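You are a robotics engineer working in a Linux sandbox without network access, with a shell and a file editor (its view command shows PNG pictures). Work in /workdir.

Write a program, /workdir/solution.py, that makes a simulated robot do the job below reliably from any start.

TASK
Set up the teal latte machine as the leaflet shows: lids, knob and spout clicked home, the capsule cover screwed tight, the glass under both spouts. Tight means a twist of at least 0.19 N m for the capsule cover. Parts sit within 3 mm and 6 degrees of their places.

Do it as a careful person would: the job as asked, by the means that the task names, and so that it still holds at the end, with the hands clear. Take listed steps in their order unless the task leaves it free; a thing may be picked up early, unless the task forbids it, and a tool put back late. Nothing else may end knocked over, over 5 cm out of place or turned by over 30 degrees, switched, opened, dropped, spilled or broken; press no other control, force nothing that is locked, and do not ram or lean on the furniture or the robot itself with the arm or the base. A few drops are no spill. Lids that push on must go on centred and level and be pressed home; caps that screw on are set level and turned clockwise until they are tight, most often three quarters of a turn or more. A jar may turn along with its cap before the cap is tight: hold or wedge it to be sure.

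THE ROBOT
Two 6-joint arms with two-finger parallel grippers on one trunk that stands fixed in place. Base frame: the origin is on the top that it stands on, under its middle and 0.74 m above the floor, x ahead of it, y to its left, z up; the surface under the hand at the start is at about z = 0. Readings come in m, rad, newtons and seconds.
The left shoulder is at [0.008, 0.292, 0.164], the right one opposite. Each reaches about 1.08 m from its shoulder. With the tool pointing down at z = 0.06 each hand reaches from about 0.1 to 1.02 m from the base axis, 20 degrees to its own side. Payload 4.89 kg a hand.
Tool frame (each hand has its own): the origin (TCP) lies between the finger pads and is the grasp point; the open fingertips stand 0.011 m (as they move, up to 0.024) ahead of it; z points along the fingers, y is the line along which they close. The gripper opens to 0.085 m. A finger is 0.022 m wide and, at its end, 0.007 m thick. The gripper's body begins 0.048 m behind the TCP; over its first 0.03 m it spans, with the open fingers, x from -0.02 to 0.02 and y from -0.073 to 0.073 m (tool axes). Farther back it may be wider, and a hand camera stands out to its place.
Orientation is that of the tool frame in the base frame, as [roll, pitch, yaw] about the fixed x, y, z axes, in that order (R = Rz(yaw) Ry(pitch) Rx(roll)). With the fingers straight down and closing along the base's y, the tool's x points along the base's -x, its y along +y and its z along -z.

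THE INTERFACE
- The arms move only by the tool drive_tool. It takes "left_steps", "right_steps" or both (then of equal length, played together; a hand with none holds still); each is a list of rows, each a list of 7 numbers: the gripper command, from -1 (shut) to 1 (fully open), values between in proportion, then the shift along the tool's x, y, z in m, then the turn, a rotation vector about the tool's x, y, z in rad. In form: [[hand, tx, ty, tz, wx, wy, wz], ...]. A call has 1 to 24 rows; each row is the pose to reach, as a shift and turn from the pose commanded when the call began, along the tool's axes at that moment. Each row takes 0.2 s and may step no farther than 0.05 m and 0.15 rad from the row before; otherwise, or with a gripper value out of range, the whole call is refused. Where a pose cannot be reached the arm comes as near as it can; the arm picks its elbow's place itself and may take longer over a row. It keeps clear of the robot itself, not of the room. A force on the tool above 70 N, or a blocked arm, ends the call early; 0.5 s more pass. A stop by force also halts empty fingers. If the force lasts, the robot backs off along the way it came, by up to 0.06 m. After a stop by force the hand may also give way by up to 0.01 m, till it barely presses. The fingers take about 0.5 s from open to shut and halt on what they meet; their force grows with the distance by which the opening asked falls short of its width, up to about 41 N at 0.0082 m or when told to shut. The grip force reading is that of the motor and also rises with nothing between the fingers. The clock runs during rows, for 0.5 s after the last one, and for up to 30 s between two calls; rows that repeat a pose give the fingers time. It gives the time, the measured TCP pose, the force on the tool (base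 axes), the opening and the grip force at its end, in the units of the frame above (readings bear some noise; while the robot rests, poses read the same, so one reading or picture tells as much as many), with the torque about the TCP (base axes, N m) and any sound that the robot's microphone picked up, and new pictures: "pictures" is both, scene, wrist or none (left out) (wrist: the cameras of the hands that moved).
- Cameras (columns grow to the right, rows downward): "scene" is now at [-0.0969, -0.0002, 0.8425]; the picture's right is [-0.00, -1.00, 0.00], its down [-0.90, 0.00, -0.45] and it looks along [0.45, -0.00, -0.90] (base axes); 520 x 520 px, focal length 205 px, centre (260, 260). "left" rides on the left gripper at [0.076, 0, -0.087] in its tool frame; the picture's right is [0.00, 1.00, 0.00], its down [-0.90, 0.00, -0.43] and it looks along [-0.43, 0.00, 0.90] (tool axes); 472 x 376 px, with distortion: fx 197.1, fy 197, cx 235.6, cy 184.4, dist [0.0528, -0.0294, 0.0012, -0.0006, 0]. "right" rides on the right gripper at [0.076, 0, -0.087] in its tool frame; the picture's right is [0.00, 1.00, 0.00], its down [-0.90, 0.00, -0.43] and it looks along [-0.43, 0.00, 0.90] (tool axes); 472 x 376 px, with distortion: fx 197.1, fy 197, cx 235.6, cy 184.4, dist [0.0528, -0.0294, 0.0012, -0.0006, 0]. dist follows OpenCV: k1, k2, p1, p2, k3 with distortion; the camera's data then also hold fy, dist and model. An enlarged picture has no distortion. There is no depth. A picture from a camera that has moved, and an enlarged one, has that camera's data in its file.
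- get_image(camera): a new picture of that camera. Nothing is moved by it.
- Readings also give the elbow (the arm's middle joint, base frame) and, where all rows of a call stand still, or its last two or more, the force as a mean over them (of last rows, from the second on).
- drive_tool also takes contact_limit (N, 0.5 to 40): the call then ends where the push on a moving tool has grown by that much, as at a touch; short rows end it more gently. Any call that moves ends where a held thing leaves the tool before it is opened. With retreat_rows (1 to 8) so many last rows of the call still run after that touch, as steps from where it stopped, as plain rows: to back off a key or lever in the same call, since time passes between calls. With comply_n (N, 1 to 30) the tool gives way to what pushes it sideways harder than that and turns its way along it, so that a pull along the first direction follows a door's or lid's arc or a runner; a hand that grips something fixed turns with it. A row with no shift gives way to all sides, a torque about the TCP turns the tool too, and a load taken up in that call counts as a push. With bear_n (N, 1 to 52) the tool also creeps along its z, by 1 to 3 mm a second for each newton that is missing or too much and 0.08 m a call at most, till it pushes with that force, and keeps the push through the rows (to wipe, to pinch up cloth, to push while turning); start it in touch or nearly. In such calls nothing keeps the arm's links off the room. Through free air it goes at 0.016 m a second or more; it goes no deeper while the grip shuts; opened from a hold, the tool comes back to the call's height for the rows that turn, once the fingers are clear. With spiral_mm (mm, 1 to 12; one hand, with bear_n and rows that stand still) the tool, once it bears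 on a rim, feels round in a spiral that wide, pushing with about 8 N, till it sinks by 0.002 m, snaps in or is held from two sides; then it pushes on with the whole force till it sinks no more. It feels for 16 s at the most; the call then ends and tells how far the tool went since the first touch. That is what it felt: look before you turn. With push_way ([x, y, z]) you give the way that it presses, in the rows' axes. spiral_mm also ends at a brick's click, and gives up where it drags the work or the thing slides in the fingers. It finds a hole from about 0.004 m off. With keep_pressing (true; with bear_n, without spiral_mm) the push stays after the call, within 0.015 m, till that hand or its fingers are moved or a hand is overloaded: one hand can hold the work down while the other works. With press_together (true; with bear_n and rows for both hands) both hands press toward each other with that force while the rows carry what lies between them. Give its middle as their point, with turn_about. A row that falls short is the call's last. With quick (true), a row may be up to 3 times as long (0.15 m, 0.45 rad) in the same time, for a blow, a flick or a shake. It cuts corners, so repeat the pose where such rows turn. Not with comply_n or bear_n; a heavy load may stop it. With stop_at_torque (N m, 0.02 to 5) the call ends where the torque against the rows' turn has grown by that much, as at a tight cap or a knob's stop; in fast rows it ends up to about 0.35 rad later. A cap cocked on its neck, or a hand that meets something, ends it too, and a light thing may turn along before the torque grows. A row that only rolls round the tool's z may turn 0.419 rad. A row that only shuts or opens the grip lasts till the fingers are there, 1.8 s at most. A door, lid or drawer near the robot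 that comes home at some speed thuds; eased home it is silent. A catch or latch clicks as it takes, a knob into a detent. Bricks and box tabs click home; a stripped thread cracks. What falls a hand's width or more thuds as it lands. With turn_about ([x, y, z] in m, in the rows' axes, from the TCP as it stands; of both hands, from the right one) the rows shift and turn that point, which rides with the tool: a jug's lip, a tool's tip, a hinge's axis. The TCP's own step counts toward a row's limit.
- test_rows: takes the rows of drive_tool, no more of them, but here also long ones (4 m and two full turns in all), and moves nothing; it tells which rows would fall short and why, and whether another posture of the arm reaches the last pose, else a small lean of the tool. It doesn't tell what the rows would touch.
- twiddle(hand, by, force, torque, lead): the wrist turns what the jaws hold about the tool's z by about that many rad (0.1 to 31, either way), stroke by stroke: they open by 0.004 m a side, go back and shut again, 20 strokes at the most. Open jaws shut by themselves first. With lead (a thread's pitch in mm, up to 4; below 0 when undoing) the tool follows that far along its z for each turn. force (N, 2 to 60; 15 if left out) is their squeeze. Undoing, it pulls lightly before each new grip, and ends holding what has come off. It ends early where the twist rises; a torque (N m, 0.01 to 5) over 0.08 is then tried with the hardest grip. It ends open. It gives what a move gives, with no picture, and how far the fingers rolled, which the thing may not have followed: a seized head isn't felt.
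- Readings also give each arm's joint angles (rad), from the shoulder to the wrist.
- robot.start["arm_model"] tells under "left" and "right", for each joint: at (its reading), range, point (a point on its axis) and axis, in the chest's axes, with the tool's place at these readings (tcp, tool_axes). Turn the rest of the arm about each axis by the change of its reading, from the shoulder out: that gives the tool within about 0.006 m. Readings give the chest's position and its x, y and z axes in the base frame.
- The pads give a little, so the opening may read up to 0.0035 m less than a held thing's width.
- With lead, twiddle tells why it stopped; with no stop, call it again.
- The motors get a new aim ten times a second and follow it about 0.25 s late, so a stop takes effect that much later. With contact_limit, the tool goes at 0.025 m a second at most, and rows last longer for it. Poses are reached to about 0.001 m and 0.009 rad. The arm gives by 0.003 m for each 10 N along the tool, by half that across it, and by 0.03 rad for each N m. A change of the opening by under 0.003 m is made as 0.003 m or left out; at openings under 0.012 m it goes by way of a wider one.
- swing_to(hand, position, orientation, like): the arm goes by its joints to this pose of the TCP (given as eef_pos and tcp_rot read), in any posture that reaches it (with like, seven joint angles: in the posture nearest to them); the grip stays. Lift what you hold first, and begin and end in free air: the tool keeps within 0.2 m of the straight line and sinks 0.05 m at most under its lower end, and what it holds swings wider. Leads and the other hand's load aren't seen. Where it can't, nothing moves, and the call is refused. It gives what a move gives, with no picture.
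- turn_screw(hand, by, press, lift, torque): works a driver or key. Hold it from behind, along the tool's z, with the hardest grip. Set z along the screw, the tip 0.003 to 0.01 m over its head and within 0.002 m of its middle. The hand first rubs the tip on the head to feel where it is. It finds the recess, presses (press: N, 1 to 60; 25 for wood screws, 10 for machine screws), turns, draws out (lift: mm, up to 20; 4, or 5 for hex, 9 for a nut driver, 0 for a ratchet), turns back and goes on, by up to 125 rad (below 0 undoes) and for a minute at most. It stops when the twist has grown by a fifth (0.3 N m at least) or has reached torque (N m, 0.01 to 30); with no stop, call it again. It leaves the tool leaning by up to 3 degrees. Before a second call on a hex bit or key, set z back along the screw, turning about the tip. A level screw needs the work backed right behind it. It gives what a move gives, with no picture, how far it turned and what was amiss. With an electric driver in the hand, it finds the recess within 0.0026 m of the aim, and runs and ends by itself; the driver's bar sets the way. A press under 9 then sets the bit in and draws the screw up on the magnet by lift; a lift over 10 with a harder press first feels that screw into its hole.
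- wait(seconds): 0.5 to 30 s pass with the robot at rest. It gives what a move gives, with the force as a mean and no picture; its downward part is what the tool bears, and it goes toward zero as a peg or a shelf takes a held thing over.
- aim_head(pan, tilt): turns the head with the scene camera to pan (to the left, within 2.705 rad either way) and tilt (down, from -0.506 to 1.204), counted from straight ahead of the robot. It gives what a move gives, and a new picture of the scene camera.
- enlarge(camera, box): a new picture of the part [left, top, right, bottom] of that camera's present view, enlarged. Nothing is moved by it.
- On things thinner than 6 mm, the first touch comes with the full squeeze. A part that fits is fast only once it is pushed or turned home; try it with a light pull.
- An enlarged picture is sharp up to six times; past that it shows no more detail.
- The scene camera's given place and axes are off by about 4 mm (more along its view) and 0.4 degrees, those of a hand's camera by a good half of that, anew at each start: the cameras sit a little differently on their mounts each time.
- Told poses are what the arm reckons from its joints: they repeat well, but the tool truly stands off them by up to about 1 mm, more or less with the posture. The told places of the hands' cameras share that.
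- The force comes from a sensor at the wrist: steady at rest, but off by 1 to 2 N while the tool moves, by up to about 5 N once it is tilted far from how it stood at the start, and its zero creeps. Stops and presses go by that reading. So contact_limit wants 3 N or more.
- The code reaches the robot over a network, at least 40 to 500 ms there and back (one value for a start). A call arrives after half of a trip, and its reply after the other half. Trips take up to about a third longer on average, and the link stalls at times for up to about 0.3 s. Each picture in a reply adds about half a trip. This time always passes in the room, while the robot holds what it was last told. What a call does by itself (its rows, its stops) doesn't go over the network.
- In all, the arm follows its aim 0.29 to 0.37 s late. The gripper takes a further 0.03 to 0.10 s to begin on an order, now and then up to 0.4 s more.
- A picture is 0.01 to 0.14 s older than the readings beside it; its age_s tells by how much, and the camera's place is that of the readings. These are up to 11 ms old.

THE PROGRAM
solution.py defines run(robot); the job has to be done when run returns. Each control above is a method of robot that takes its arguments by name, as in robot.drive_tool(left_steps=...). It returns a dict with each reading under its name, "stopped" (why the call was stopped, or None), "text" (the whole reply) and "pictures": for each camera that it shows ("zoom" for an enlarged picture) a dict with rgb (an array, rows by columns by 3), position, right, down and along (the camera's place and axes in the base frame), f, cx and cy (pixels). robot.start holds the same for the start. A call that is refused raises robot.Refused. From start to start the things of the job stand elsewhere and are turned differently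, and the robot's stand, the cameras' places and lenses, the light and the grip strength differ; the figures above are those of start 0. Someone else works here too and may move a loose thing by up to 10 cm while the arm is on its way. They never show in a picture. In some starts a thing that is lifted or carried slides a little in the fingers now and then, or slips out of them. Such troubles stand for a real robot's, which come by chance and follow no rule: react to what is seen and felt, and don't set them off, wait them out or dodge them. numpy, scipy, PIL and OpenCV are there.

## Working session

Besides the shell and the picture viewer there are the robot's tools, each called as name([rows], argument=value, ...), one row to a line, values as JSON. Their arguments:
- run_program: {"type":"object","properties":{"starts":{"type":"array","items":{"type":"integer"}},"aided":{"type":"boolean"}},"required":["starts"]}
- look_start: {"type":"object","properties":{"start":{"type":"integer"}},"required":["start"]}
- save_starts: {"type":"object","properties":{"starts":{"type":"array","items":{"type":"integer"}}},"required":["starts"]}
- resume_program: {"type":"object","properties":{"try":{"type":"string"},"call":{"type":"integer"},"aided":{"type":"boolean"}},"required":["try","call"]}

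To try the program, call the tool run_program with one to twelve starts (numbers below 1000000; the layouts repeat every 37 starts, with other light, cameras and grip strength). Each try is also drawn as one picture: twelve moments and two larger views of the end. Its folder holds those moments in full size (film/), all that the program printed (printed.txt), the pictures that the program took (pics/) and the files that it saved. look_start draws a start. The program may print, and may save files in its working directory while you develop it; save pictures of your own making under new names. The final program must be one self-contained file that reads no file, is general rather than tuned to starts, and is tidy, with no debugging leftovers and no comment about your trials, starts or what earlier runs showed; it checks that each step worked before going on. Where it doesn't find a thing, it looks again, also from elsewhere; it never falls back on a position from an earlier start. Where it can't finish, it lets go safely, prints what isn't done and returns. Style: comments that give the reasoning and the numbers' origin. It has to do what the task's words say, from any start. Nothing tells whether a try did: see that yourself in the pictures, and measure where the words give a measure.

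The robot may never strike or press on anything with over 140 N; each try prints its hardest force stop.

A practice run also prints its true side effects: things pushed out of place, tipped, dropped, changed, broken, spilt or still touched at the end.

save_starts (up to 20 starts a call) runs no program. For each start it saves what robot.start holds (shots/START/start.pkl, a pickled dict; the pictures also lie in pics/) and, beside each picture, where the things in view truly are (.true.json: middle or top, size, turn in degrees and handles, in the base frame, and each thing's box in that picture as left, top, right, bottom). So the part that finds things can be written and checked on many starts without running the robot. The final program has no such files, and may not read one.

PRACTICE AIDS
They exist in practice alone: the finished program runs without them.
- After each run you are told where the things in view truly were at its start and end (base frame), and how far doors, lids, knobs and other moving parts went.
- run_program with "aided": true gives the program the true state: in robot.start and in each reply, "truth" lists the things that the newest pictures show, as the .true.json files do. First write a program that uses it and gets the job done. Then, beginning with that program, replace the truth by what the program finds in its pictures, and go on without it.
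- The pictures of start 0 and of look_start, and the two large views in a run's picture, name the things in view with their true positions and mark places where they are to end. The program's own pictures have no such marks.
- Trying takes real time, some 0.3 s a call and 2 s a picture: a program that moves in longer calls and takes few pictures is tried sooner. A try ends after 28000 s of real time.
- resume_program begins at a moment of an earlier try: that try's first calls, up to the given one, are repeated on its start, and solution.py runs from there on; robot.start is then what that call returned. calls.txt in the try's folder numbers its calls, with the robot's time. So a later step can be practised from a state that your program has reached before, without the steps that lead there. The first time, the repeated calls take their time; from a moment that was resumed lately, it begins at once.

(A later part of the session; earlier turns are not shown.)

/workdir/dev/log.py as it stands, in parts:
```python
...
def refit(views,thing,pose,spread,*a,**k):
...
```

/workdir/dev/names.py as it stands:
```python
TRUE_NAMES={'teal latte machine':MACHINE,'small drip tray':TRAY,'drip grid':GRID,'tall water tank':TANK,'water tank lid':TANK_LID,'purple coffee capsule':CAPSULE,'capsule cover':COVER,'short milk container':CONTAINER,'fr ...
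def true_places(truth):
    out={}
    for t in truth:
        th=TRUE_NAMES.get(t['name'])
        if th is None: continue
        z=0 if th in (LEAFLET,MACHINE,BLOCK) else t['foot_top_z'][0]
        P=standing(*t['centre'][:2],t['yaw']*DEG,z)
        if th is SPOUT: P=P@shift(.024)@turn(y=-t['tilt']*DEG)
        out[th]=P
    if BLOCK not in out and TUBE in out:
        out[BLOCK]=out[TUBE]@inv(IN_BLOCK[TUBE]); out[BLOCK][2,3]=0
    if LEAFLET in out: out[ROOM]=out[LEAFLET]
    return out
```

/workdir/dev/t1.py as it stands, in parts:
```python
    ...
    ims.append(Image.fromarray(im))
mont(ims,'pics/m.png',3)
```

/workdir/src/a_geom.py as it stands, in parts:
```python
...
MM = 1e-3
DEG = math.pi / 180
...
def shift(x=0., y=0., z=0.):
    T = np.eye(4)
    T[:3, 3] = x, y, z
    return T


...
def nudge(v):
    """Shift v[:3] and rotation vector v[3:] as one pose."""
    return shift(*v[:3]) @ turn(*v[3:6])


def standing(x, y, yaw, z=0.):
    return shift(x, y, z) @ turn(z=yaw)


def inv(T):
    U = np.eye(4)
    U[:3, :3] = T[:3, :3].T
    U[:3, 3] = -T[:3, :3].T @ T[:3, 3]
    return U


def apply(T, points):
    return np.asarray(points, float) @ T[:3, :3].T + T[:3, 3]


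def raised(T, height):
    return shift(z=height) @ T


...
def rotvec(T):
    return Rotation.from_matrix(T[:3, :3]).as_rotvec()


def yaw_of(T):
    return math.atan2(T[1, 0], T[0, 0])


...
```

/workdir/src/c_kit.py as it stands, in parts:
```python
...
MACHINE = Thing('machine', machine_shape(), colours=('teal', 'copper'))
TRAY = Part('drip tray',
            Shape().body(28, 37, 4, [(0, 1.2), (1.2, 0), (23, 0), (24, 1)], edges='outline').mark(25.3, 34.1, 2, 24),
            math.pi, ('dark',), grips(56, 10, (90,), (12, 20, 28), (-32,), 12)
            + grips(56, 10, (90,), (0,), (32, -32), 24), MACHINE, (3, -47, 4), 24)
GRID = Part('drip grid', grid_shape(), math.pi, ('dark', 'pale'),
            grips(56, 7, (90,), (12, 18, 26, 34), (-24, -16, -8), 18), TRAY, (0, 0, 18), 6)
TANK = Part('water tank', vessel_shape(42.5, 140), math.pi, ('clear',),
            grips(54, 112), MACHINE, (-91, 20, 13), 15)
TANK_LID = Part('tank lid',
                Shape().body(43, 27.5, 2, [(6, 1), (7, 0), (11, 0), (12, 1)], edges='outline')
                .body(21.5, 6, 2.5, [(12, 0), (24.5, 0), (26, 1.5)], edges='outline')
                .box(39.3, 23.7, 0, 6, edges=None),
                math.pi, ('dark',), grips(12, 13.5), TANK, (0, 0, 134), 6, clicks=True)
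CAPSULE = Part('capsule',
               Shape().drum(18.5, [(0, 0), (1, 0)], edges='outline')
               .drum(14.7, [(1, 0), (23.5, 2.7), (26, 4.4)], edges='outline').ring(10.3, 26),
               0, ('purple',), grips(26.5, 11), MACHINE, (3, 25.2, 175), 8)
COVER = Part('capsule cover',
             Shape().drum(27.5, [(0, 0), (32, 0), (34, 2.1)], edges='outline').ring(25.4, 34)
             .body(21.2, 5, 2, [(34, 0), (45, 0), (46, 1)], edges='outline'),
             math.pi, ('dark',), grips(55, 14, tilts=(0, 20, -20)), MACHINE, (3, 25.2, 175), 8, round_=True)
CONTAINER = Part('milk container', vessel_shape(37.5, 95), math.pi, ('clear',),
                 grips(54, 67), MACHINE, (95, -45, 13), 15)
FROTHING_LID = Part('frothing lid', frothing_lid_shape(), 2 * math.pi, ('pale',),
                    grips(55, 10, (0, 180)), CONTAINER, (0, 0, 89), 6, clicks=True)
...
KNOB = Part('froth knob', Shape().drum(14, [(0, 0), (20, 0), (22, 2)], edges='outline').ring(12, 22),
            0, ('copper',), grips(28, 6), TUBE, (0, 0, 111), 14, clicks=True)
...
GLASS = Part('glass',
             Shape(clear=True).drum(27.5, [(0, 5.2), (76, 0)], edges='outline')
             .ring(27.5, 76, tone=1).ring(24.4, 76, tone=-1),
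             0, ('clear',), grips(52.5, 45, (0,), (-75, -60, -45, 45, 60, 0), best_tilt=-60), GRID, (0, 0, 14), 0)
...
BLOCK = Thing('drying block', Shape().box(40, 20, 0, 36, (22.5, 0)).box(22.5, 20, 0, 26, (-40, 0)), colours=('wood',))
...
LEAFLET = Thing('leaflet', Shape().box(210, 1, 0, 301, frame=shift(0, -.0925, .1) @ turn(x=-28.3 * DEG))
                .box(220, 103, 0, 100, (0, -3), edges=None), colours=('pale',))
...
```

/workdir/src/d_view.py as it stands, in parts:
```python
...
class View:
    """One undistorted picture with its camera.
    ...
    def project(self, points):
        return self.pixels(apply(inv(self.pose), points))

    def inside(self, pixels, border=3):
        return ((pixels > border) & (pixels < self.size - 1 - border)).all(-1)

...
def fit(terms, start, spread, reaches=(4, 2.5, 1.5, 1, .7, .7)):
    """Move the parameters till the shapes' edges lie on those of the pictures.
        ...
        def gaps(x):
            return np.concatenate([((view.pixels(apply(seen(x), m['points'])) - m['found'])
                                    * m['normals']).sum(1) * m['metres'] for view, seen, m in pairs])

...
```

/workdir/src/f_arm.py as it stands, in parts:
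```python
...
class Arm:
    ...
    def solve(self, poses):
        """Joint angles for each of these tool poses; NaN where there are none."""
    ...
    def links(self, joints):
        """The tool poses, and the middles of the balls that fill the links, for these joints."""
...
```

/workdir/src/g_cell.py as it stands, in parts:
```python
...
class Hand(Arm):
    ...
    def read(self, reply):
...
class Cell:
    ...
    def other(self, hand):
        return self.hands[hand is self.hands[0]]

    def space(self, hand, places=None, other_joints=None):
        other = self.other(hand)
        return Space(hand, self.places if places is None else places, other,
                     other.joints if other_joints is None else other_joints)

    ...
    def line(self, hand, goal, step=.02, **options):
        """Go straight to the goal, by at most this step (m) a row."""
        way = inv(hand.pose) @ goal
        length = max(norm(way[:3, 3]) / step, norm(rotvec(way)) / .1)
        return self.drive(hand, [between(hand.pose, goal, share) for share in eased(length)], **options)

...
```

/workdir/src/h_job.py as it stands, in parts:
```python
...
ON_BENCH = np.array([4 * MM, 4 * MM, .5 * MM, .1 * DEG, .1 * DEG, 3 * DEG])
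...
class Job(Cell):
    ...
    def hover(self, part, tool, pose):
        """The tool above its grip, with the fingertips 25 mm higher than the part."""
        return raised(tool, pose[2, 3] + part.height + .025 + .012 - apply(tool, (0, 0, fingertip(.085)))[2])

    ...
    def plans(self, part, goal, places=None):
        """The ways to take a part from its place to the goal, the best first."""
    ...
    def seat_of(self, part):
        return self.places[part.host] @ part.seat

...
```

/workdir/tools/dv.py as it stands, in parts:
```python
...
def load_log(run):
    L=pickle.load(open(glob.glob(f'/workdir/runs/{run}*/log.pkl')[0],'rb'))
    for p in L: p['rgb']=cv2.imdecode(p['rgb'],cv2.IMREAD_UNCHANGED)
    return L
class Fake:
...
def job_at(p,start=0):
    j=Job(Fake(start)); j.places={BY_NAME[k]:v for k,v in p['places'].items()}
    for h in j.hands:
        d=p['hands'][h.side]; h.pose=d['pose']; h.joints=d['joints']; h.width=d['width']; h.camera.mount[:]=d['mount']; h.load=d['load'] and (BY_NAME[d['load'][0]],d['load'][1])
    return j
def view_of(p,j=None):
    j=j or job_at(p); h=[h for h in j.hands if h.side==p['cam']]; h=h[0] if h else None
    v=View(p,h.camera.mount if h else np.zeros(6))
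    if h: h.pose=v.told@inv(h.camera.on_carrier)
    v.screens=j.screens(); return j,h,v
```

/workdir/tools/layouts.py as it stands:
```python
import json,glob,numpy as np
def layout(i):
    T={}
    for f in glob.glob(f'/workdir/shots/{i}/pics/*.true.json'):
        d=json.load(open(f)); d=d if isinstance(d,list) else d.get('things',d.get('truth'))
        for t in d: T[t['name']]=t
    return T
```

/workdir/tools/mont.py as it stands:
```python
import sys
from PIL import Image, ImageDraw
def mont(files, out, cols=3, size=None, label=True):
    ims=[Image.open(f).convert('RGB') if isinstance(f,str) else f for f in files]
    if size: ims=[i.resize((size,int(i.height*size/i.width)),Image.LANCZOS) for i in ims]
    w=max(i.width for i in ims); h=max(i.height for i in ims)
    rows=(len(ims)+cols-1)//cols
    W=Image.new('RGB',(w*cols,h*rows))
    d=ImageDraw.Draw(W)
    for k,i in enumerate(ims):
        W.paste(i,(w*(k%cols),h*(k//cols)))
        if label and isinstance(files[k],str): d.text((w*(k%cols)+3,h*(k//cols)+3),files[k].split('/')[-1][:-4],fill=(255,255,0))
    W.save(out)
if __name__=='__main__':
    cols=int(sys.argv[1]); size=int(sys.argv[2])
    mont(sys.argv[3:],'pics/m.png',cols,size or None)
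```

```bash
cd /workdir && cat > dev/t4.py <<'E'
exec(open('/workdir/tools/dv.py').read())
N=np.eye(4); N[:3,:3]=np.array([[0,1,0],[-0.9022,0,-0.4312],[-0.4312,0,0.9022]]).T; N[:3,:3]=Rotation.from_matrix(N[:3,:3]).as_matrix(); N[:3,3]=.0753,0,-.0873
L=load_log('007')
for side in ('left','right'):
  for p in L:
    if p['cam']!=side: continue
    v=View(p,np.zeros(6)); T=p['hands'][side]['pose']; C=v.told@inv(N); d=inv(T)@C
    print(p['n'],side,'tcp',T[:3,3]*1e3,'yaw %4.0f'%(yaw_of(T)/DEG),'tool',d[:3,3]*1e3,rotvec(d)/DEG,'world',(C[:3,3]-T[:3,3])*1e3,T[:3,:3]@rotvec(d)/DEG)
for i in range(12):
    s=Fake(i).start
    for side in ('left','right'):
        T=shift(*s[side+'_eef_pos']); T[:3,:3]=Rotation.from_euler('xyz',s[side+'_tcp_rot']).as_matrix(); d=inv(T)@View(s['pictures'][side],np.zeros(6)).told@inv(N); print(i,side,d[:3,3]*1e3,rotvec(d)/DEG,end=' | ')
    print()
E
python3 dev/t4.py | cut -c1-170
```

```text
3 left tcp [375.9 -65.9 293.5] yaw -180 tool [-0.33  0.11  0.2 ] [0.24 0.02 0.02] world [ 0.37  0.11 -0.11] [-0.23  0.01 -0.08]
4 left tcp [375.9 -65.9 293.5] yaw -180 tool [-0.43  0.2   0.14] [0.25 0.03 0.02] world [ 0.45  0.2  -0.03] [-0.23  0.03 -0.09]
6 left tcp [417.6 -41.3 295.8] yaw  100 tool [ 0.36  0.19 -0.44] [-0.1  -0.01 -0.01] world [0.11 0.45 0.38] [ 0.01 -0.1   0.03]
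7 left tcp [417.6 -41.3 295.8] yaw  100 tool [ 0.37  0.1  -0.44] [-0.1  -0.01 -0.03] world [0.03 0.45 0.37] [ 0.01 -0.09  0.04]
10 left tcp [419.8 -69.7 297.3] yaw -100 tool [ 0.17 -0.83 -0.03] [0.07 0.21 0.06] world [ 0.79 -0.31  0.02] [-0.21 -0.03 -0.06]
11 left tcp [419.8 -69.7 297.3] yaw -100 tool [ 0.2  -0.77 -0.03] [0.08 0.21 0.08] world [ 0.72 -0.33  0.01] [-0.22 -0.03 -0.08]
112 left tcp [533.  256.7  73.2] yaw  139 tool [ 0.09  0.59 -0.42] [ 0.02 -0.11  0.01] world [0.32 0.51 0.41] [-0.08 -0.07 -0.01]
116 left tcp [532.6 257.   38.1] yaw  139 tool [ 0.06  0.68 -0.38] [ 0.03 -0.19 -0.02] world [0.41 0.55 0.38] [-0.15 -0.12  0.02]
121 left tcp [532.3 258.   88. ] yaw  139 tool [-0.15  0.79 -0.17] [ 0.07 -0.07 -0.02] world [0.63 0.49 0.17] [-0.1  -0.01  0.02]
123 left tcp [441.   28.1 230. ] yaw   91 tool [ 0.69  1.08 -0.  ] [-0.15 -0.1  -0.06] world [ 1.07  0.7  -0.01] [-0.1  -0.15  0.07]
124 left tcp [441.   28.1 230. ] yaw   91 tool [ 0.69  1.09 -0.  ] [-0.15 -0.1  -0.07] world [ 1.08  0.7  -0.01] [-0.1  -0.15  0.07]
133 left tcp [439.5  25.8 212.7] yaw   90 tool [ 0.58  0.89 -0.11] [-0.07 -0.09 -0.05] world [0.88 0.59 0.1 ] [-0.09 -0.07  0.05]
137 left tcp [ 260.3 -126.9   73. ] yaw  127 tool [0.04 0.53 0.04] [ 0.02 -0.14  0.08] world [ 0.41  0.35 -0.04] [-0.13 -0.07 -0.08]
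141 left tcp [ 259.8 -124.7   34.8] yaw  127 tool [ 0.2   0.64 -0.01] [ 0.01 -0.04  0.05] world [0.39 0.55 0.01] [-0.04 -0.02 -0.05]
147 left tcp [ 258.9 -124.3   84.5] yaw  127 tool [ 0.07  0.75 -0.32] [ 0.04 -0.07  0.05] world [0.56 0.51 0.32] [-0.08 -0.01 -0.05]
149 left tcp [445.6 -68.  259.2] yaw  135 tool [-0.17  0.3  -0.17] [ 0.07 -0.15  0.01] world [0.34 0.09 0.17] [-0.15 -0.06 -0.01]
150 left tcp [445.6 -68.  259.2] yaw  135 tool [-0.18  0.14 -0.18] [ 0.08 -0.15  0.01] world [ 0.23 -0.03  0.18] [-0.16 -0.05 -0.01]
161 left tcp [446.6 -68.9 265.5] yaw  136 tool [-0.05  0.71 -0.52] [ 0.07 -0.11  0.05] world [0.53 0.47 0.52] [-0.13 -0.03 -0.05]
164 left tcp [ 119.9 -108.5   94.2] yaw   52 tool [ 1.07  0.37 -0.09] [-0.12 -0.01 -0.03] world [0.95 0.62 0.09] [-0.08 -0.08  0.03]
168 left tcp [ 119.9 -107.4   33.5] yaw   52 tool [ 1.4   0.3  -0.03] [-0.19 -0.08  0.  ] world [1.1  0.91 0.03] [-0.18 -0.1  -0.  ]
176 left tcp [ 119.6 -106.4   83.8] yaw   52 tool [ 1.16  0.66 -0.17] [-0.14 -0.01  0.01] world [1.24 0.5  0.17] [-0.1  -0.11 -0.01]
178 left tcp [445.9 -69.  258.2] yaw  135 tool [ 0.32  0.6  -0.07] [ 0.11 -0.1   0.03] world [0.2  0.65 0.07] [-0.15  0.01 -0.03]
179 left tcp [445.9 -69.  258.2] yaw  135 tool [ 0.33  0.58 -0.16] [ 0.12 -0.09  0.04] world [0.18 0.65 0.17] [-0.15  0.02 -0.04]
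192 left tcp [444.5 -67.4 255.5] yaw  127 tool [ 0.25  1.06 -0.06] [ 0.02 -0.11 -0.02] world [0.7  0.83 0.05] [-0.1  -0.04  0.02]
14 right tcp [378.5 -66.4 293.4] yaw  180 tool [0.51 1.78 0.  ] [ 0.15  0.06 -0.01] world [-0.48  1.79 -0.14] [-0.15  0.06 -0.02]
15 right tcp [378.5 -66.4 293.4] yaw  180 tool [ 0.4   1.67 -0.05] [ 0.15  0.07 -0.01] world [-0.39  1.67 -0.06] [-0.15  0.07 -0.03]
17 right tcp [418.3 -89.1 296.4] yaw -100 tool [-1.37  0.62  0.73] [0.11 0.16 0.03] world [-0.35  1.56 -0.5 ] [-0.17 -0.08 -0.05]
18 right tcp [418.3 -89.1 296.4] yaw -100 tool [-1.36  0.69  0.73] [0.12 0.16 0.04] world [-0.42  1.55 -0.5 ] [-0.17 -0.08 -0.06]
21 right tcp [419.6 -63.1 297.6] yaw  100 tool [ 2.56  0.11 -0.45] [-0.02 -0.07 -0.01] world [-0.35  2.56  0.25] [-0.06 -0.03  0.01]
22 right tcp [419.6 -63.1 297.6] yaw  100 tool [ 2.45  0.11 -0.54] [-0.02 -0.07 -0.02] world [-0.32  2.46  0.35] [-0.06 -0.03  0.02]
26 right tcp [148.8 126.4  70.9] yaw  -78 tool [-1.43  0.04  0.81] [ 0.05  0.14 -0.  ] world [-0.37  1.52 -0.5 ] [-0.12 -0.08 -0.01]
30 right tcp [150.1 126.8  31.7] yaw  -78 tool [-1.35 -0.29  0.73] [0.05 0.16 0.02] world [-0.02  1.5  -0.44] [-0.15 -0.08 -0.03]
34 right tcp [150.1 127.4  81.4] yaw  -78 tool [-1.22 -0.14  0.85] [ 0.09  0.22 -0.01] world [-0.15  1.37 -0.57] [-0.2  -0.14 -0.01]
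36 right tcp [318.7 -67.4  98.1] yaw  180 tool [0.35 1.87 0.16] [ 0.11 -0.01  0.02] world [-0.3   1.87 -0.25] [-0.1  -0.01 -0.05]
37 right tcp [318.7 -67.4  98.1] yaw  180 tool [0.36 1.9  0.16] [ 0.1  -0.    0.01] world [-0.3   1.9  -0.26] [-0.1  -0.   -0.03]
54 right tcp [303.5 -68.5  93.8] yaw -180 tool [0.44 2.09 0.02] [ 0.17 -0.05 -0.02] world [-0.44  2.09 -0.12] [-0.17 -0.05 -0.02]
57 right tcp [222.   11.6  59.7] yaw  157 tool [ 1.14  1.86 -0.58] [ 0.06 -0.01 -0.07] world [-0.45  2.21  0.02] [-0.08  0.02  0.03]
61 right tcp [222.7  12.3  29.2] yaw  157 tool [ 1.25  1.41 -0.91] [ 0.02 -0.08 -0.08] world [-0.85  1.89  0.28] [-0.08 -0.05  0.07]
69 right tcp [222.4  12.9  79.3] yaw  157 tool [ 1.44  1.89 -0.68] [ 0.13 -0.1   0.02] world [-0.73  2.36 -0.03] [-0.14 -0.05 -0.07]
71 right tcp [320.7 -68.   92. ] yaw -179 tool [ 0.46  2.02 -0.01] [ 0.08 -0.05 -0.06] world [-0.44  2.02 -0.2 ] [-0.1  -0.05  0.02]
72 right tcp [320.7 -68.   92. ] yaw -179 tool [ 0.47  2.01 -0.01] [ 0.08 -0.04 -0.06] world [-0.44  2.01 -0.22] [-0.1  -0.04  0.01]
83 right tcp [319.4 -68.8  95.3] yaw -179 tool [ 0.41  1.85 -0.18] [ 0.17 -0.04 -0.02] world [-0.48  1.84 -0.03] [-0.16 -0.05 -0.06]
86 right tcp [397.8 177.4 187.4] yaw  -93 tool [-1.27  0.03  0.31] [0.08 0.16 0.11] world [ 0.03  1.27 -0.3 ] [-0.16 -0.08 -0.11]
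90 right tcp [397.  178.3 130.5] yaw  -92 tool [-1.2   0.05 -0.11] [0.07 0.11 0.04] world [-0.    1.2   0.11] [-0.11 -0.07 -0.04]
94 right tcp [398.3 177.6 181.9] yaw  -93 tool [-1.32  0.44  0.07] [0.13 0.17 0.02] world [-0.37  1.34 -0.07] [-0.17 -0.12 -0.02]
96 right tcp [440.4  26.8 199.9] yaw  -90 tool [-1.5  -0.17  0.41] [0.09 0.21 0.07] world [ 0.16  1.49 -0.43] [-0.21 -0.1  -0.07]
97 right tcp [440.4  26.8 199.9] yaw  -90 tool [-1.51 -0.16  0.6 ] [0.09 0.21 0.07] world [ 0.15  1.51 -0.62] [-0.21 -0.09 -0.07]
108 right tcp [440.7  26.2 187.7] yaw  -90 tool [-1.44  0.1   0.19] [0.13 0.19 0.06] world [-0.11  1.44 -0.19] [-0.19 -0.13 -0.06]
196 right tcp [ 492.6 -366.2  141.8] yaw  -57 tool [-0.85 -0.94  0.93] [-0.08  0.29  0.09] world [ 0.21  1.4  -0.68] [-0.3  -0.07 -0.06]
200 right tcp [ 492.3 -365.    88.5] yaw  -57 tool [-0.91 -0.79  0.4 ] [-0.03  0.21 -0.01] world [ 0.12  1.26 -0.15] [-0.19 -0.1   0.02]
203 right tcp [ 492.6 -365.5  138.9] yaw  -57 tool [-1.03 -1.06  0.97] [-0.05  0.22 -0.01] world [ 0.2   1.62 -0.68] [-0.21 -0.09  0.02]
206 right tcp [ 374.6 -166.2  158.7] yaw  -90 tool [-1.43  0.05  0.93] [ 0.04  0.15 -0.06] world [-0.05  1.62 -0.54] [-0.15 -0.05  0.05]
207 right tcp [ 374.6 -166.2  158.7] yaw  -90 tool [-1.52  0.19  0.19] [-0.08  0.66 -0.05] world [-0.2   1.52  0.21] [-0.66  0.06  0.06]
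218 right tcp [ 376.5 -176.7  154.6] yaw  -90 tool [-1.08  0.04  0.96] [ 0.08  0.21 -0.  ] world [-0.05  1.28 -0.67] [-0.21 -0.08 -0.02]
0 left [ 0.   -0.15 -0.1 ] [-0.08  0.    0.05] | 0 right [-0.8   0.85 -0.  ] [-0.06  0.    0.03] | 
1 left [ 0.43  0.42 -0.35] [0.03 0.   0.02] | 1 right [ 2.05  0.23 -0.04] [ 0.02 -0.03  0.01] | 
2 left [-0.08  0.08 -0.1 ] [-0.06  0.08  0.08] | 2 right [0.34 1.45 0.63] [-0.03  0.03  0.06] | 
3 left [ 1.18 -0.25 -0.03] [0.08 0.05 0.01] | 3 right [ 0.73 -2.06  0.02] [0.05 0.02 0.04] | 
4 left [0.7  0.66 0.  ] [ 0.04  0.   -0.03] | 4 right [1.91 0.35 0.31] [ 0.03  0.01 -0.08] | 
5 left [-0.06  0.19  0.02] [-0.01 -0.02 -0.03] | 5 right [-0.24  1.58  0.15] [-0.02  0.04 -0.03] | 
6 left [ 1.33 -0.81 -0.1 ] [-0.11  0.15  0.06] | 6 right [-0.48 -1.54  0.19] [-0.1   0.15  0.01] | 
7 left [-0.14  0.53 -0.06] [0.01 0.11 0.12] | 7 right [1.17 1.61 0.15] [-0.1   0.12  0.11] | 
8 left [ 1.14 -0.39  0.02] [-0.04 -0.02 -0.03] | 8 right [-0.3  -1.16  0.  ] [-0.02  0.    0.05] | 
9 left [-0.43  0.12 -0.06] [ 0.13 -0.   -0.03] | 9 right [0.67 1.94 0.08] [ 0.17 -0.02  0.05] | 
10 left [ 0.6  -0.58  0.27] [ 0.07  0.13 -0.02] | 10 right [-1.01 -1.01  0.36] [0.06 0.12 0.06] | 
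11 left [0.2  0.76 0.1 ] [ 0.   -0.    0.03] | 11 right [ 1.29  1.12 -0.14] [-0.04  0.01  0.05] | 
```

```bash
cd /workdir && cat > dev/t5.py <<'E'
exec(open('/workdir/tools/dv.py').read())
N=np.eye(4); N[:3,:3]=np.array([[0,1,0],[-0.9022,0,-0.4312],[-0.4312,0,0.9022]]).T; N[:3,:3]=Rotation.from_matrix(N[:3,:3]).as_matrix(); N[:3,3]=.0753,0,-.0873
L=load_log('007'); by={p['n']:p for p in L}
M0=standing(.421,-.066,-90*DEG)
for side,cal,more in (('left',(4,7,11),(3,6,10,150,179,124)),('right',(15,18,22),(14,17,21,37,97,207))):
  for chain_ in ('cam','tcp','fk'):
    def mk(n):
        p=by[n]; j,h,v=view_of(p)
        if chain_=='tcp': v.told=p['hands'][side]['pose']@N
        if chain_=='fk': v.told=h.links(p['hands'][side]['joints'])[0][0]@N
        return v
    V=[mk(n) for n in cal]
    terms=[(v,MACHINE.shape,lambda x,v=v:inv(v.told@nudge(x[6:]))@M0@nudge(x[:6])) for v in V]
    spread = np.r_[5 * MM, 5 * MM, .3 * MM, .03 * DEG, .03 * DEG, 1 * DEG, [2.5 * MM] * 3, [.25 * DEG] * 3]
    x,met,e=fit(terms,np.zeros(12),spread,(8,6,4,3,2,1.2,.8,.8)); M=M0@nudge(x[:6])
    print(side,chain_,'met %.3f'%met,'machine',M[:3,3]*1e3,'%.2f'%(yaw_of(M)/DEG),'mount',x[6:9]*1e3,x[9:]/DEG,'err',e[6:9]*1e3,e[9:]/DEG)
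    for n in cal+more:
        v=mk(n); v.mount=x[6:]; P,m=refit([v],MACHINE,M,np.r_[[3e-3]*3,[.3*DEG]*3]); c=(0,0,.1); print('    ',n,'%.2f'%m,(apply(P,c)-apply(M,c))*1e3,M[:3,:3]@rotvec(inv(M)@P)/DEG)
    d=[]
    for p in L:
        if p['cam']==side and p['n'] in (26,57,86,196,112,137,164,30,61,90,200,116,141,168):
            v=mk(p['n']); v.mount=x[6:]; part={26:TRAY,30:TRAY,57:GRID,61:GRID,86:TANK,90:TANK,196:CONTAINER,200:CONTAINER,112:TANK_LID,116:TANK_LID,137:CAPSULE,141:CAPSULE,164:COVER,168:COVER}[p['n']]
            T=true_places(p['truth'].values())[part]; P,m=refit([v],part,T,ON_BENCH); d.append((P-T)[:3,3]*1e3)
    print('   parts vs truth',np.mean(d,0),np.std(d,0))
E
python3 dev/t5.py
```

```text
left cam met 0.699 machine [420.94 -65.59  -0.03] -90.02 mount [ 0.69 -2.26 -4.27] [-0.22 -0.03  0.23] err [0.41 0.2  0.25] [0.03 0.11 0.15]
     4 0.73 [ 0.13  0.06 -0.2 ] [-0.02  0.12  0.04]
     7 0.68 [-0.14  0.13  0.57] [-0.26  0.01 -0.05]
     11 0.69 [-0.12 -0.15  0.4 ] [-0.01  0.1  -0.04]
     3 0.68 [-0.26 -0.01 -0.27] [-0.03 -0.12 -0.01]
     6 0.57 [-0.28  0.21  0.29] [-0.31  0.11  0.08]
     10 0.59 [-0.3  -0.02  0.62] [ 0.01  0.23 -0.07]
     150 0.76 [-0.91  0.09  0.99] [-0.12  0.02  0.16]
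     179 0.76 [-0.95  0.47  0.71] [-0.12  0.05  0.16]
     124 0.70 [-0.19 -0.05  0.42] [-0.15  0.05  0.03]
   parts vs truth [ 0.06  1.07 -0.02] [0.36 0.57 0.27]
left tcp met 0.677 machine [420.11 -65.09  -0.22] -89.89 mount [ 0.82 -2.35 -4.25] [-0.11 -0.09  0.07] err [0.41 0.2  0.25] [0.03 0.11 0.15]
     4 0.73 [-0.    0.01 -0.29] [0.02 0.19 0.08]
     7 0.68 [-0.09 -0.23  0.17] [-0.25  0.22 -0.11]
     11 0.69 [ 0.02 -0.12  0.37] [0.03 0.02 0.02]
     3 0.68 [-0.37  0.01 -0.28] [ 0.01 -0.05  0.02]
     6 0.57 [-0.23 -0.15 -0.27] [-0.29  0.19  0.1 ]
     10 0.59 [-0.21 -0.01  0.56] [ 0.04  0.15 -0.04]
     150 0.75 [-0.91  0.46  1.16] [-0.01  0.15  0.05]
     179 0.75 [-0.81 -0.01  0.62] [-0.03  0.16  0.18]
     124 0.71 [-1.29 -0.31  0.48] [-0.07  0.02 -0.01]
   parts vs truth [-0.34  0.59 -0.12] [0.49 1.02 0.21]
left fk met 0.672 machine [419.41 -65.37  -0.38] -89.98 mount [ 0.8  -2.34 -4.67] [-0.11 -0.07  0.14] err [0.43 0.2  0.25] [0.03 0.11 0.15]
     4 0.73 [-0.03 -0.01 -0.3 ] [0.03 0.23 0.12]
     7 0.68 [0.32 0.16 0.77] [-0.19  0.13 -0.16]
     11 0.69 [-0.16 -0.58  1.28] [-0.03  0.11 -0.05]
     3 0.68 [-0.4  -0.01 -0.28] [ 0.02 -0.02  0.07]
     6 0.57 [0.14 0.26 0.41] [-0.25  0.16  0.02]
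     10 0.59 [-0.4  -0.48  1.49] [-0.02  0.23 -0.1 ]
     150 0.76 [-0.33  0.84  0.86] [-0.02  0.21  0.16]
     179 0.75 [-0.25 -0.2   0.73] [-0.05  0.12  0.2 ]
     124 0.70 [-0.09 -0.94  1.36] [-0.13  0.04 -0.03]
   parts vs truth [-0.4   0.65 -0.1 ] [0.64 0.75 0.2 ]
right cam met 0.715 machine [421.11 -64.48  -0.01] -89.98 mount [ 0.66 -0.31 -1.98] [-0.19 -0.34  0.03] err [0.4  0.2  0.25] [0.03 0.11 0.15]
     15 0.75 [ 0.23  0.07 -0.16] [-0.02  0.21  0.04]
     18 0.68 [-0.05  0.56 -0.98] [-0.07  0.25 -0.05]
     22 0.72 [ 0.26 -0.03 -0.19] [-0.08 -0.28  0.14]
     14 0.70 [-0.32  0.09 -0.25] [-0.   -0.07  0.01]
     17 0.61 [ 0.07  0.49 -0.93] [-0.08  0.21 -0.21]
     21 0.63 [0.17 0.2  0.46] [-0.2  -0.19  0.01]
     37 0.59 [-2.04 -0.18  0.77] [ 0.05 -0.07  0.02]
     97 0.80 [-0.86 -0.51  1.14] [-0.06 -0.01 -0.11]
     207 0.75 [-0.25  0.23 -0.66] [ 0.1  -0.02 -0.07]
   parts vs truth [ 0.21  1.26 -0.25] [0.41 0.46 0.42]
right tcp met 0.717 machine [421.05 -65.75  -0.13] -89.94 mount [ 1.21 -0.79 -2.39] [-0.15 -0.45 -0.08] err [0.39 0.19 0.25] [0.03 0.11 0.15]
     15 0.75 [ 0.02  0.12 -0.03] [-0.05  0.15  0.04]
     18 0.68 [ 0.04  0.1  -0.34] [ 0.01  0.16 -0.01]
     22 0.72 [ 0.18 -0.17 -0.38] [-0.03 -0.14  0.11]
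     14 0.70 [-0.46  0.03 -0.05] [-0.03 -0.11 -0.  ]
     17 0.61 [ 0.13  0.13 -0.32] [-0.03  0.14 -0.19]
     21 0.63 [ 0.23 -0.02  0.34] [-0.16 -0.13  0.04]
     37 0.54 [-2.25 -0.5   0.74] [-0.01 -0.09 -0.03]
     97 0.79 [-1.08 -1.14  1.8 ] [ 0.07 -0.07 -0.04]
     207 0.73 [-0.34  0.66 -0.21] [ 0.19 -0.14  0.08]
   parts vs truth [-0.1  -0.22 -0.07] [0.47 0.35 0.43]
right fk met 0.702 machine [421.01 -65.82   0.06] -89.78 mount [ 0.04 -0.2  -2.6 ] [-0.17 -0.19 -0.13] err [0.4  0.19 0.25] [0.03 0.11 0.15]
     15 0.75 [ 0.26 -0.06 -0.09] [ 0.02  0.23 -0.01]
     18 0.68 [-0.4   0.65 -0.99] [0.   0.42 0.08]
     22 0.72 [ 0.4  -0.01 -0.09] [-0.03 -0.31  0.22]
     14 0.70 [-0.23 -0.16 -0.1 ] [ 0.04 -0.04 -0.05]
     17 0.61 [-0.37  0.57 -0.91] [-0.    0.35 -0.12]
     21 0.63 [0.26 0.17 0.71] [-0.17 -0.16  0.02]
     37 0.64 [-0.79 -0.6   0.27] [-0.   -0.01 -0.07]
     97 0.80 [-1.03 -0.78  1.33] [-0.06  0.01 -0.13]
     207 0.74 [-0.8   1.44 -0.5 ] [ 0.24 -0.08  0.03]
   parts vs truth [ 0.17 -0.22  0.17] [0.45 0.63 0.44]
```

```bash
cd /workdir && cat > dev/t6.py <<'E'
exec(open('/workdir/tools/dv.py').read())
L=load_log(sys.argv[1]); by={p['n']:p for p in L}
ims=[]
for n in map(int,sys.argv[3:]):
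    a=by[n]['rgb'].astype(float)/255; a=(a**.6*255).astype(np.uint8); im=cv2.resize(a,None,fx=float(sys.argv[2]),fy=float(sys.argv[2]),interpolation=cv2.INTER_CUBIC); cv2.putText(im,str(n),(3,14),0,.5,(255,255,0)); ims.append(Image.fromarray(im))
mont(ims,'pics/m.png',int(1900/(472*float(sys.argv[2]))))
E
python3 dev/t6.py 007 1.33 37 54 72 83 34 206
```

```text
(no output)
```

View /workdir/pics/m.png

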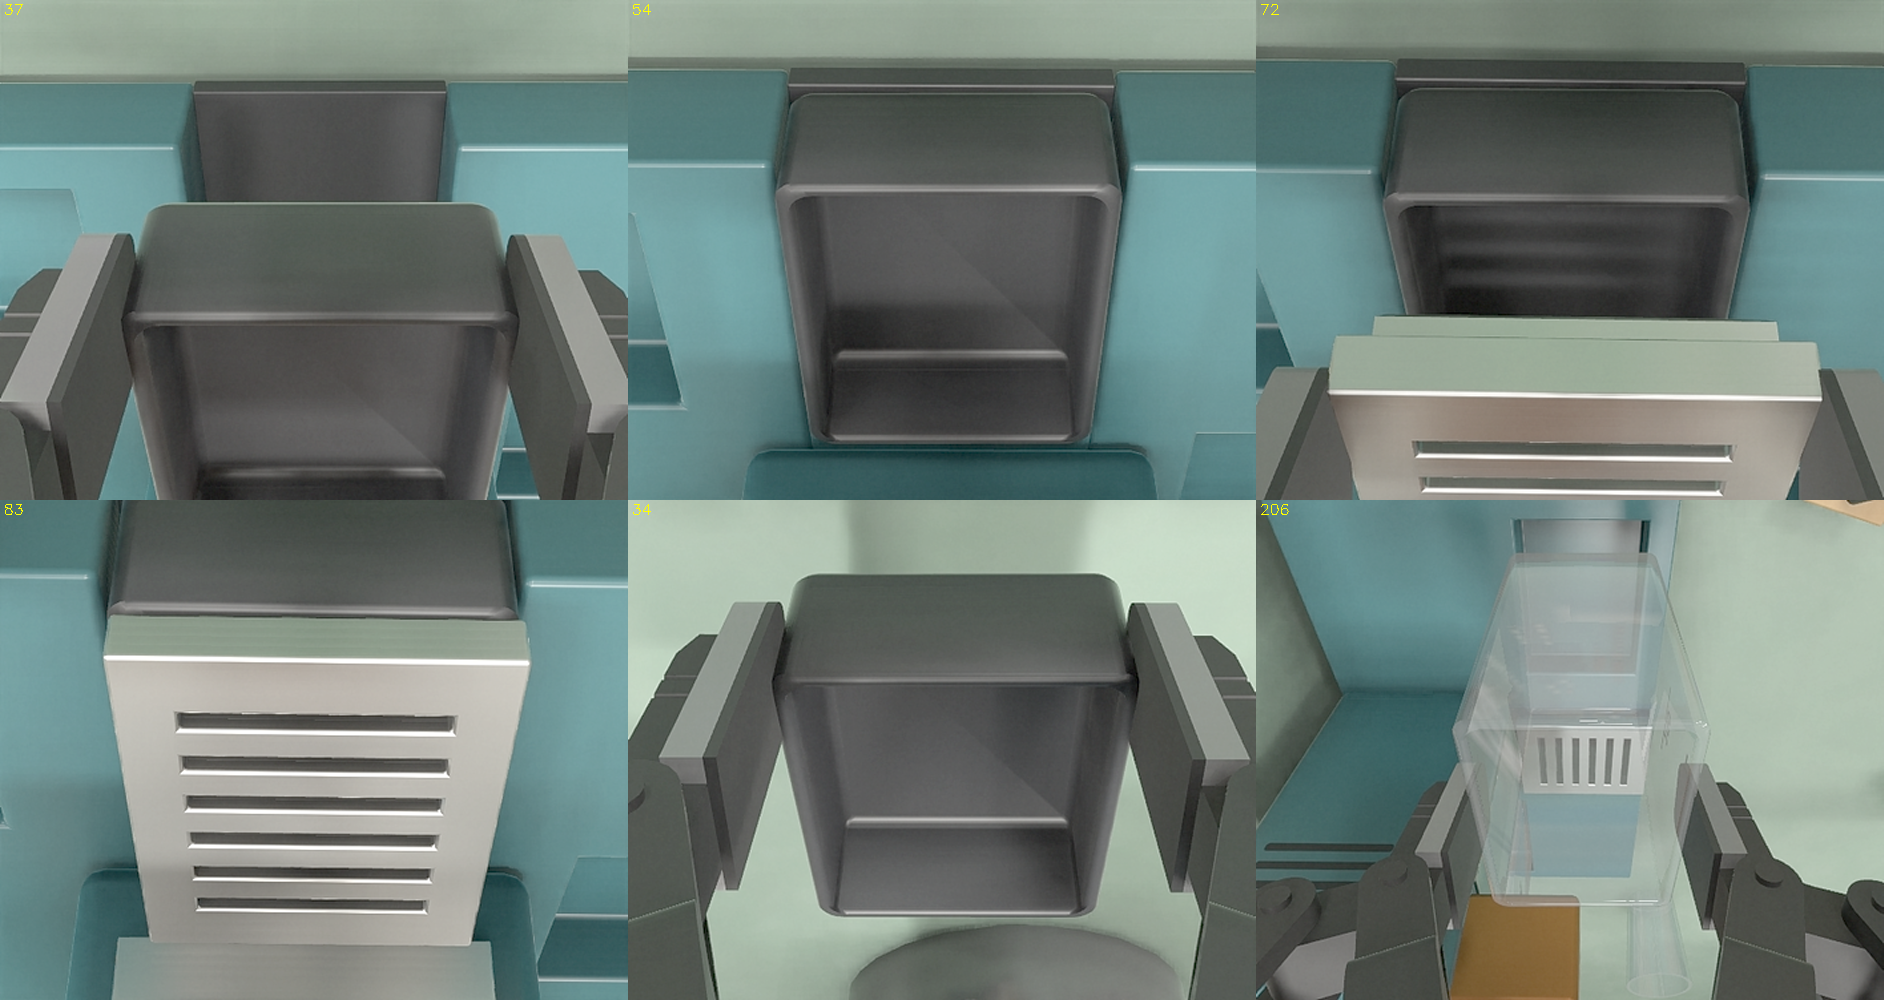

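```bash
cd /workdir && cat > dev/t7.py <<'E'
exec(open('/workdir/tools/dv.py').read())
L=load_log('007'); j=job_at(L[-1],9)
p=j.plans(FROTHING_LID,j.seat_of(FROTHING_LID))
for q in p: print(q.cost,q.hand.side,q.rest/DEG)
p=p[0]; o=j.other(p.hand); o.joints=p.rest
T=j.hover(FROTHING_LID,j.places[FROTHING_LID]@p.tool,j.places[FROTHING_LID]); g=p.hand.solve(T)[0]
sp=j.space(p.hand); print(p.hand.joints/DEG,g/DEG,sp.gaps(np.array([p.hand.joints,g]),.085)*1e3, sp.gaps(g,p.width+.012)*1e3)
for k in range(8):
    print(k*20, sp.gaps(p.hand.solve(raised(T,k*.02)),.085)*1e3)
E
python3 dev/t7.py
```

```text
2.465940552034482 left [-5.   -5.73 83.08 77.35 90.    0.  ]
2.5227458096379074 right [-5.   -5.73 83.08 77.35 90.    0.  ]
3.3998906248871985 left [-5.   -5.73 83.08 77.35 90.    0.  ]
3.7833882595337602 right [-5.   -5.73 83.08 77.35 90.    0.  ]
3.9169924338592716 left [-5.   -5.73 83.08 77.35 90.    0.  ]
4.464694406246217 right [-5.   -5.73 83.08 77.35 90.    0.  ]
4.653407368064849 right [-5.   -5.73 83.08 77.35 90.    0.  ]
6.098850401818103 left [-5.   -5.73 83.08 77.35 90.    0.  ]
6.6673527696557935 right [-5.   -5.73 83.08 77.35 90.    0.  ]
[-4.93 -5.61 83.08 77.41 90.13  0.11] [ 57.52  44.34  67.9  112.24  90.   145.52] [21.74 31.24] [31.9]
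0 [31.24]
20 [31.86]
40 [33.32]
60 [28.31]
80 [25.68]
100 [19.75]
120 [5.4]
140 [-6.82]
```

```bash
cd /workdir && cat > dev/t8.py <<'E'
exec(open('/workdir/tools/dv.py').read())
from layouts import layout
import json
PTS={TRAY:[(0,0,24),(10,10,24)],GRID:[(24,0,14),(-24,0,14),(0,32,14)],TANK_LID:[(0,18,12),(30,0,12),(0,-18,12)],CAPSULE:[(0,0,20)],COVER:[(0,14,34),(0,-14,34)],FROTHING_LID:[(-5,10,30),(25,-15,30)],KNOB:[(0,0,20)],BLOCK:[(22,0,36),(-40,13,26)],MACHINE:[(-90,-50,28),(95,30,28)],TANK:[(0,0,70)],GLASS:[(0,0,40)],LEAFLET:[(0,-20,235)]}
W=900; im=np.full((W,W,3),255,np.uint8); cols={TRAY:(0,0,0),GRID:(128,128,128),TANK_LID:(0,0,0),COVER:(0,0,0),CAPSULE:(160,0,200),FROTHING_LID:(220,200,0),KNOB:(255,80,0),BLOCK:(140,90,20),MACHINE:(0,150,160),TANK:(0,200,0),GLASS:(0,200,0),LEAFLET:(255,170,200)}
im2=im.copy()
for i in range(12):
    P=true_places(layout(i).values()); s=Fake(i).start; j=Job(Fake(i))
    for cam in ('scene','left','right'):
        v=View(s['pictures'][cam],np.zeros(6)); seen=[TRUE_NAMES.get(t['name']) for t in json.load(open(f'shots/{i}/pics/000_{cam}.true.json'))['things']]
        lg=np.log(cv2.GaussianBlur(v.rgb.astype(np.float32),(0,0),.7)+8)
        g=np.array([(x,y,0) for x in np.arange(.1,.5,.01) for y in np.arange(-.4,.4,.01)]); px=v.project(g); px=px[v.inside(px)].round().astype(int); c=lg[px[:,1],px[:,0]]
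        c=c[(c[:,1]>c[:,0]+.05)&(c[:,1]>c[:,2]+.05)]; t=np.median(c,0); print(i,cam,np.exp(t)-8,(t-t[1])[[0,2]],len(c),'sd',np.std(c-c[:,1:2],0)[[0,2]])
        for th,pts in PTS.items():
            if th in seen:
                px=v.project(apply(P[th],np.array(pts)*1e-3)); px=px[v.inside(px)].round().astype(int)
                for d in lg[px[:,1],px[:,0]]-t:
                    cv2.circle(im,(int(450+300*(d[0]-d[1])),int(450-300*(d[2]-d[1]))),3,cols[th],-1); cv2.circle(im2,(int(450+300*(d[0]-d[1])),int(450-250*d[1])),3,cols[th],-1)
for a in (im,im2):
    for k in range(-4,5): cv2.line(a,(450+k*150,0),(450+k*150,900),(200,200,200)); cv2.line(a,(0,450+k*(150 if a is im else 125)),(900,450+k*(150 if a is im else 125)),(200,200,200))
mont([Image.fromarray(im),Image.fromarray(im2)],'pics/m.png',2)
E
python3 dev/t8.py
```

```text
0 scene [ 91.69 112.6  101.81] [-0.19 -0.09] 2135 sd [0.02 0.01]
0 left [115.75 139.59 123.73] [-0.18 -0.11] 761 sd [0.02 0.01]
0 right [111.79 139.14 126.34] [-0.21 -0.09] 464 sd [0.03 0.01]
1 scene [ 98.05 108.52  85.91] [-0.09 -0.22] 2520 sd [0.1  0.05]
1 left [ 91.29 103.94  87.71] [-0.12 -0.16] 564 sd [0.04 0.02]
1 right [112.19 126.59 107.61] [-0.11 -0.15] 625 sd [0.03 0.02]
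2 scene [ 91.01 103.38  90.1 ] [-0.12 -0.13] 2153 sd [0.02 0.02]
2 left [79.33 90.13 76.94] [-0.12 -0.14] 881 sd [0.03 0.03]
2 right [104.82 119.63 105.77] [-0.12 -0.11] 653 sd [0.02 0.02]
3 scene [ 99.79 120.38 107.44] [-0.17 -0.11] 2122 sd [0.02 0.01]
3 left [104.38 120.56 108.09] [-0.13 -0.1 ] 449 sd [0.03 0.01]
3 right [108.34 130.78 120.04] [-0.18 -0.08] 544 sd [0.03 0.01]
4 scene [81.83 94.9  80.79] [-0.14 -0.15] 2168 sd [0.03 0.02]
4 left [ 90.68 103.62  88.84] [-0.12 -0.14] 262 sd [0.06 0.03]
4 right [116.34 133.7  117.04] [-0.13 -0.13] 662 sd [0.03 0.02]
5 scene [110.04 127.16 110.98] [-0.14 -0.13] 2149 sd [0.02 0.02]
5 left [119.04 134.   116.78] [-0.11 -0.13] 712 sd [0.02 0.02]
5 right [141.24 154.28 132.41] [-0.08 -0.14] 118 sd [0.06 0.02]
6 scene [110.84 125.2  104.97] [-0.11 -0.16] 2153 sd [0.04 0.02]
6 left [108.62 122.85 106.14] [-0.12 -0.14] 846 sd [0.03 0.03]
6 right [124.49 143.21 123.49] [-0.13 -0.14] 455 sd [0.05 0.02]
7 scene [120.89 142.33 124.51] [-0.15 -0.13] 2195 sd [0.02 0.02]
7 left [113.79 133.4  116.28] [-0.15 -0.13] 545 sd [0.02 0.02]
7 right [126.4  160.8  149.65] [-0.23 -0.07] 497 sd [0.02 0.01]
8 scene [ 98.1  121.29 109.3 ] [-0.2 -0.1] 2035 sd [0.03 0.02]
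8 left [114.91 142.89 128.91] [-0.21 -0.1 ] 1088 sd [0.04 0.02]
8 right [137.59 157.86 137.73] [-0.13 -0.13] 605 sd [0.03 0.02]
9 scene [120.45 142.24 123.69] [-0.16 -0.13] 2288 sd [0.02 0.02]
9 left [109.87 131.17 116.97] [-0.17 -0.11] 1258 sd [0.02 0.02]
9 right [125.94 145.77 126.13] [-0.14 -0.14] 370 sd [0.06 0.02]
10 scene [82.15 99.53 86.53] [-0.18 -0.13] 2255 sd [0.03 0.02]
10 left [113.8  127.58 110.34] [-0.11 -0.14] 725 sd [0.03 0.02]
10 right [128.8  150.55 132.09] [-0.15 -0.12] 652 sd [0.03 0.01]
11 scene [112.63 134.   117.86] [-0.16 -0.12] 2167 sd [0.03 0.02]
11 left [140.85 163.82 144.58] [-0.14 -0.12] 158 sd [0.07 0.02]
11 right [126.49 147.17 130.52] [-0.14 -0.11] 144 sd [0.04 0.02]
```

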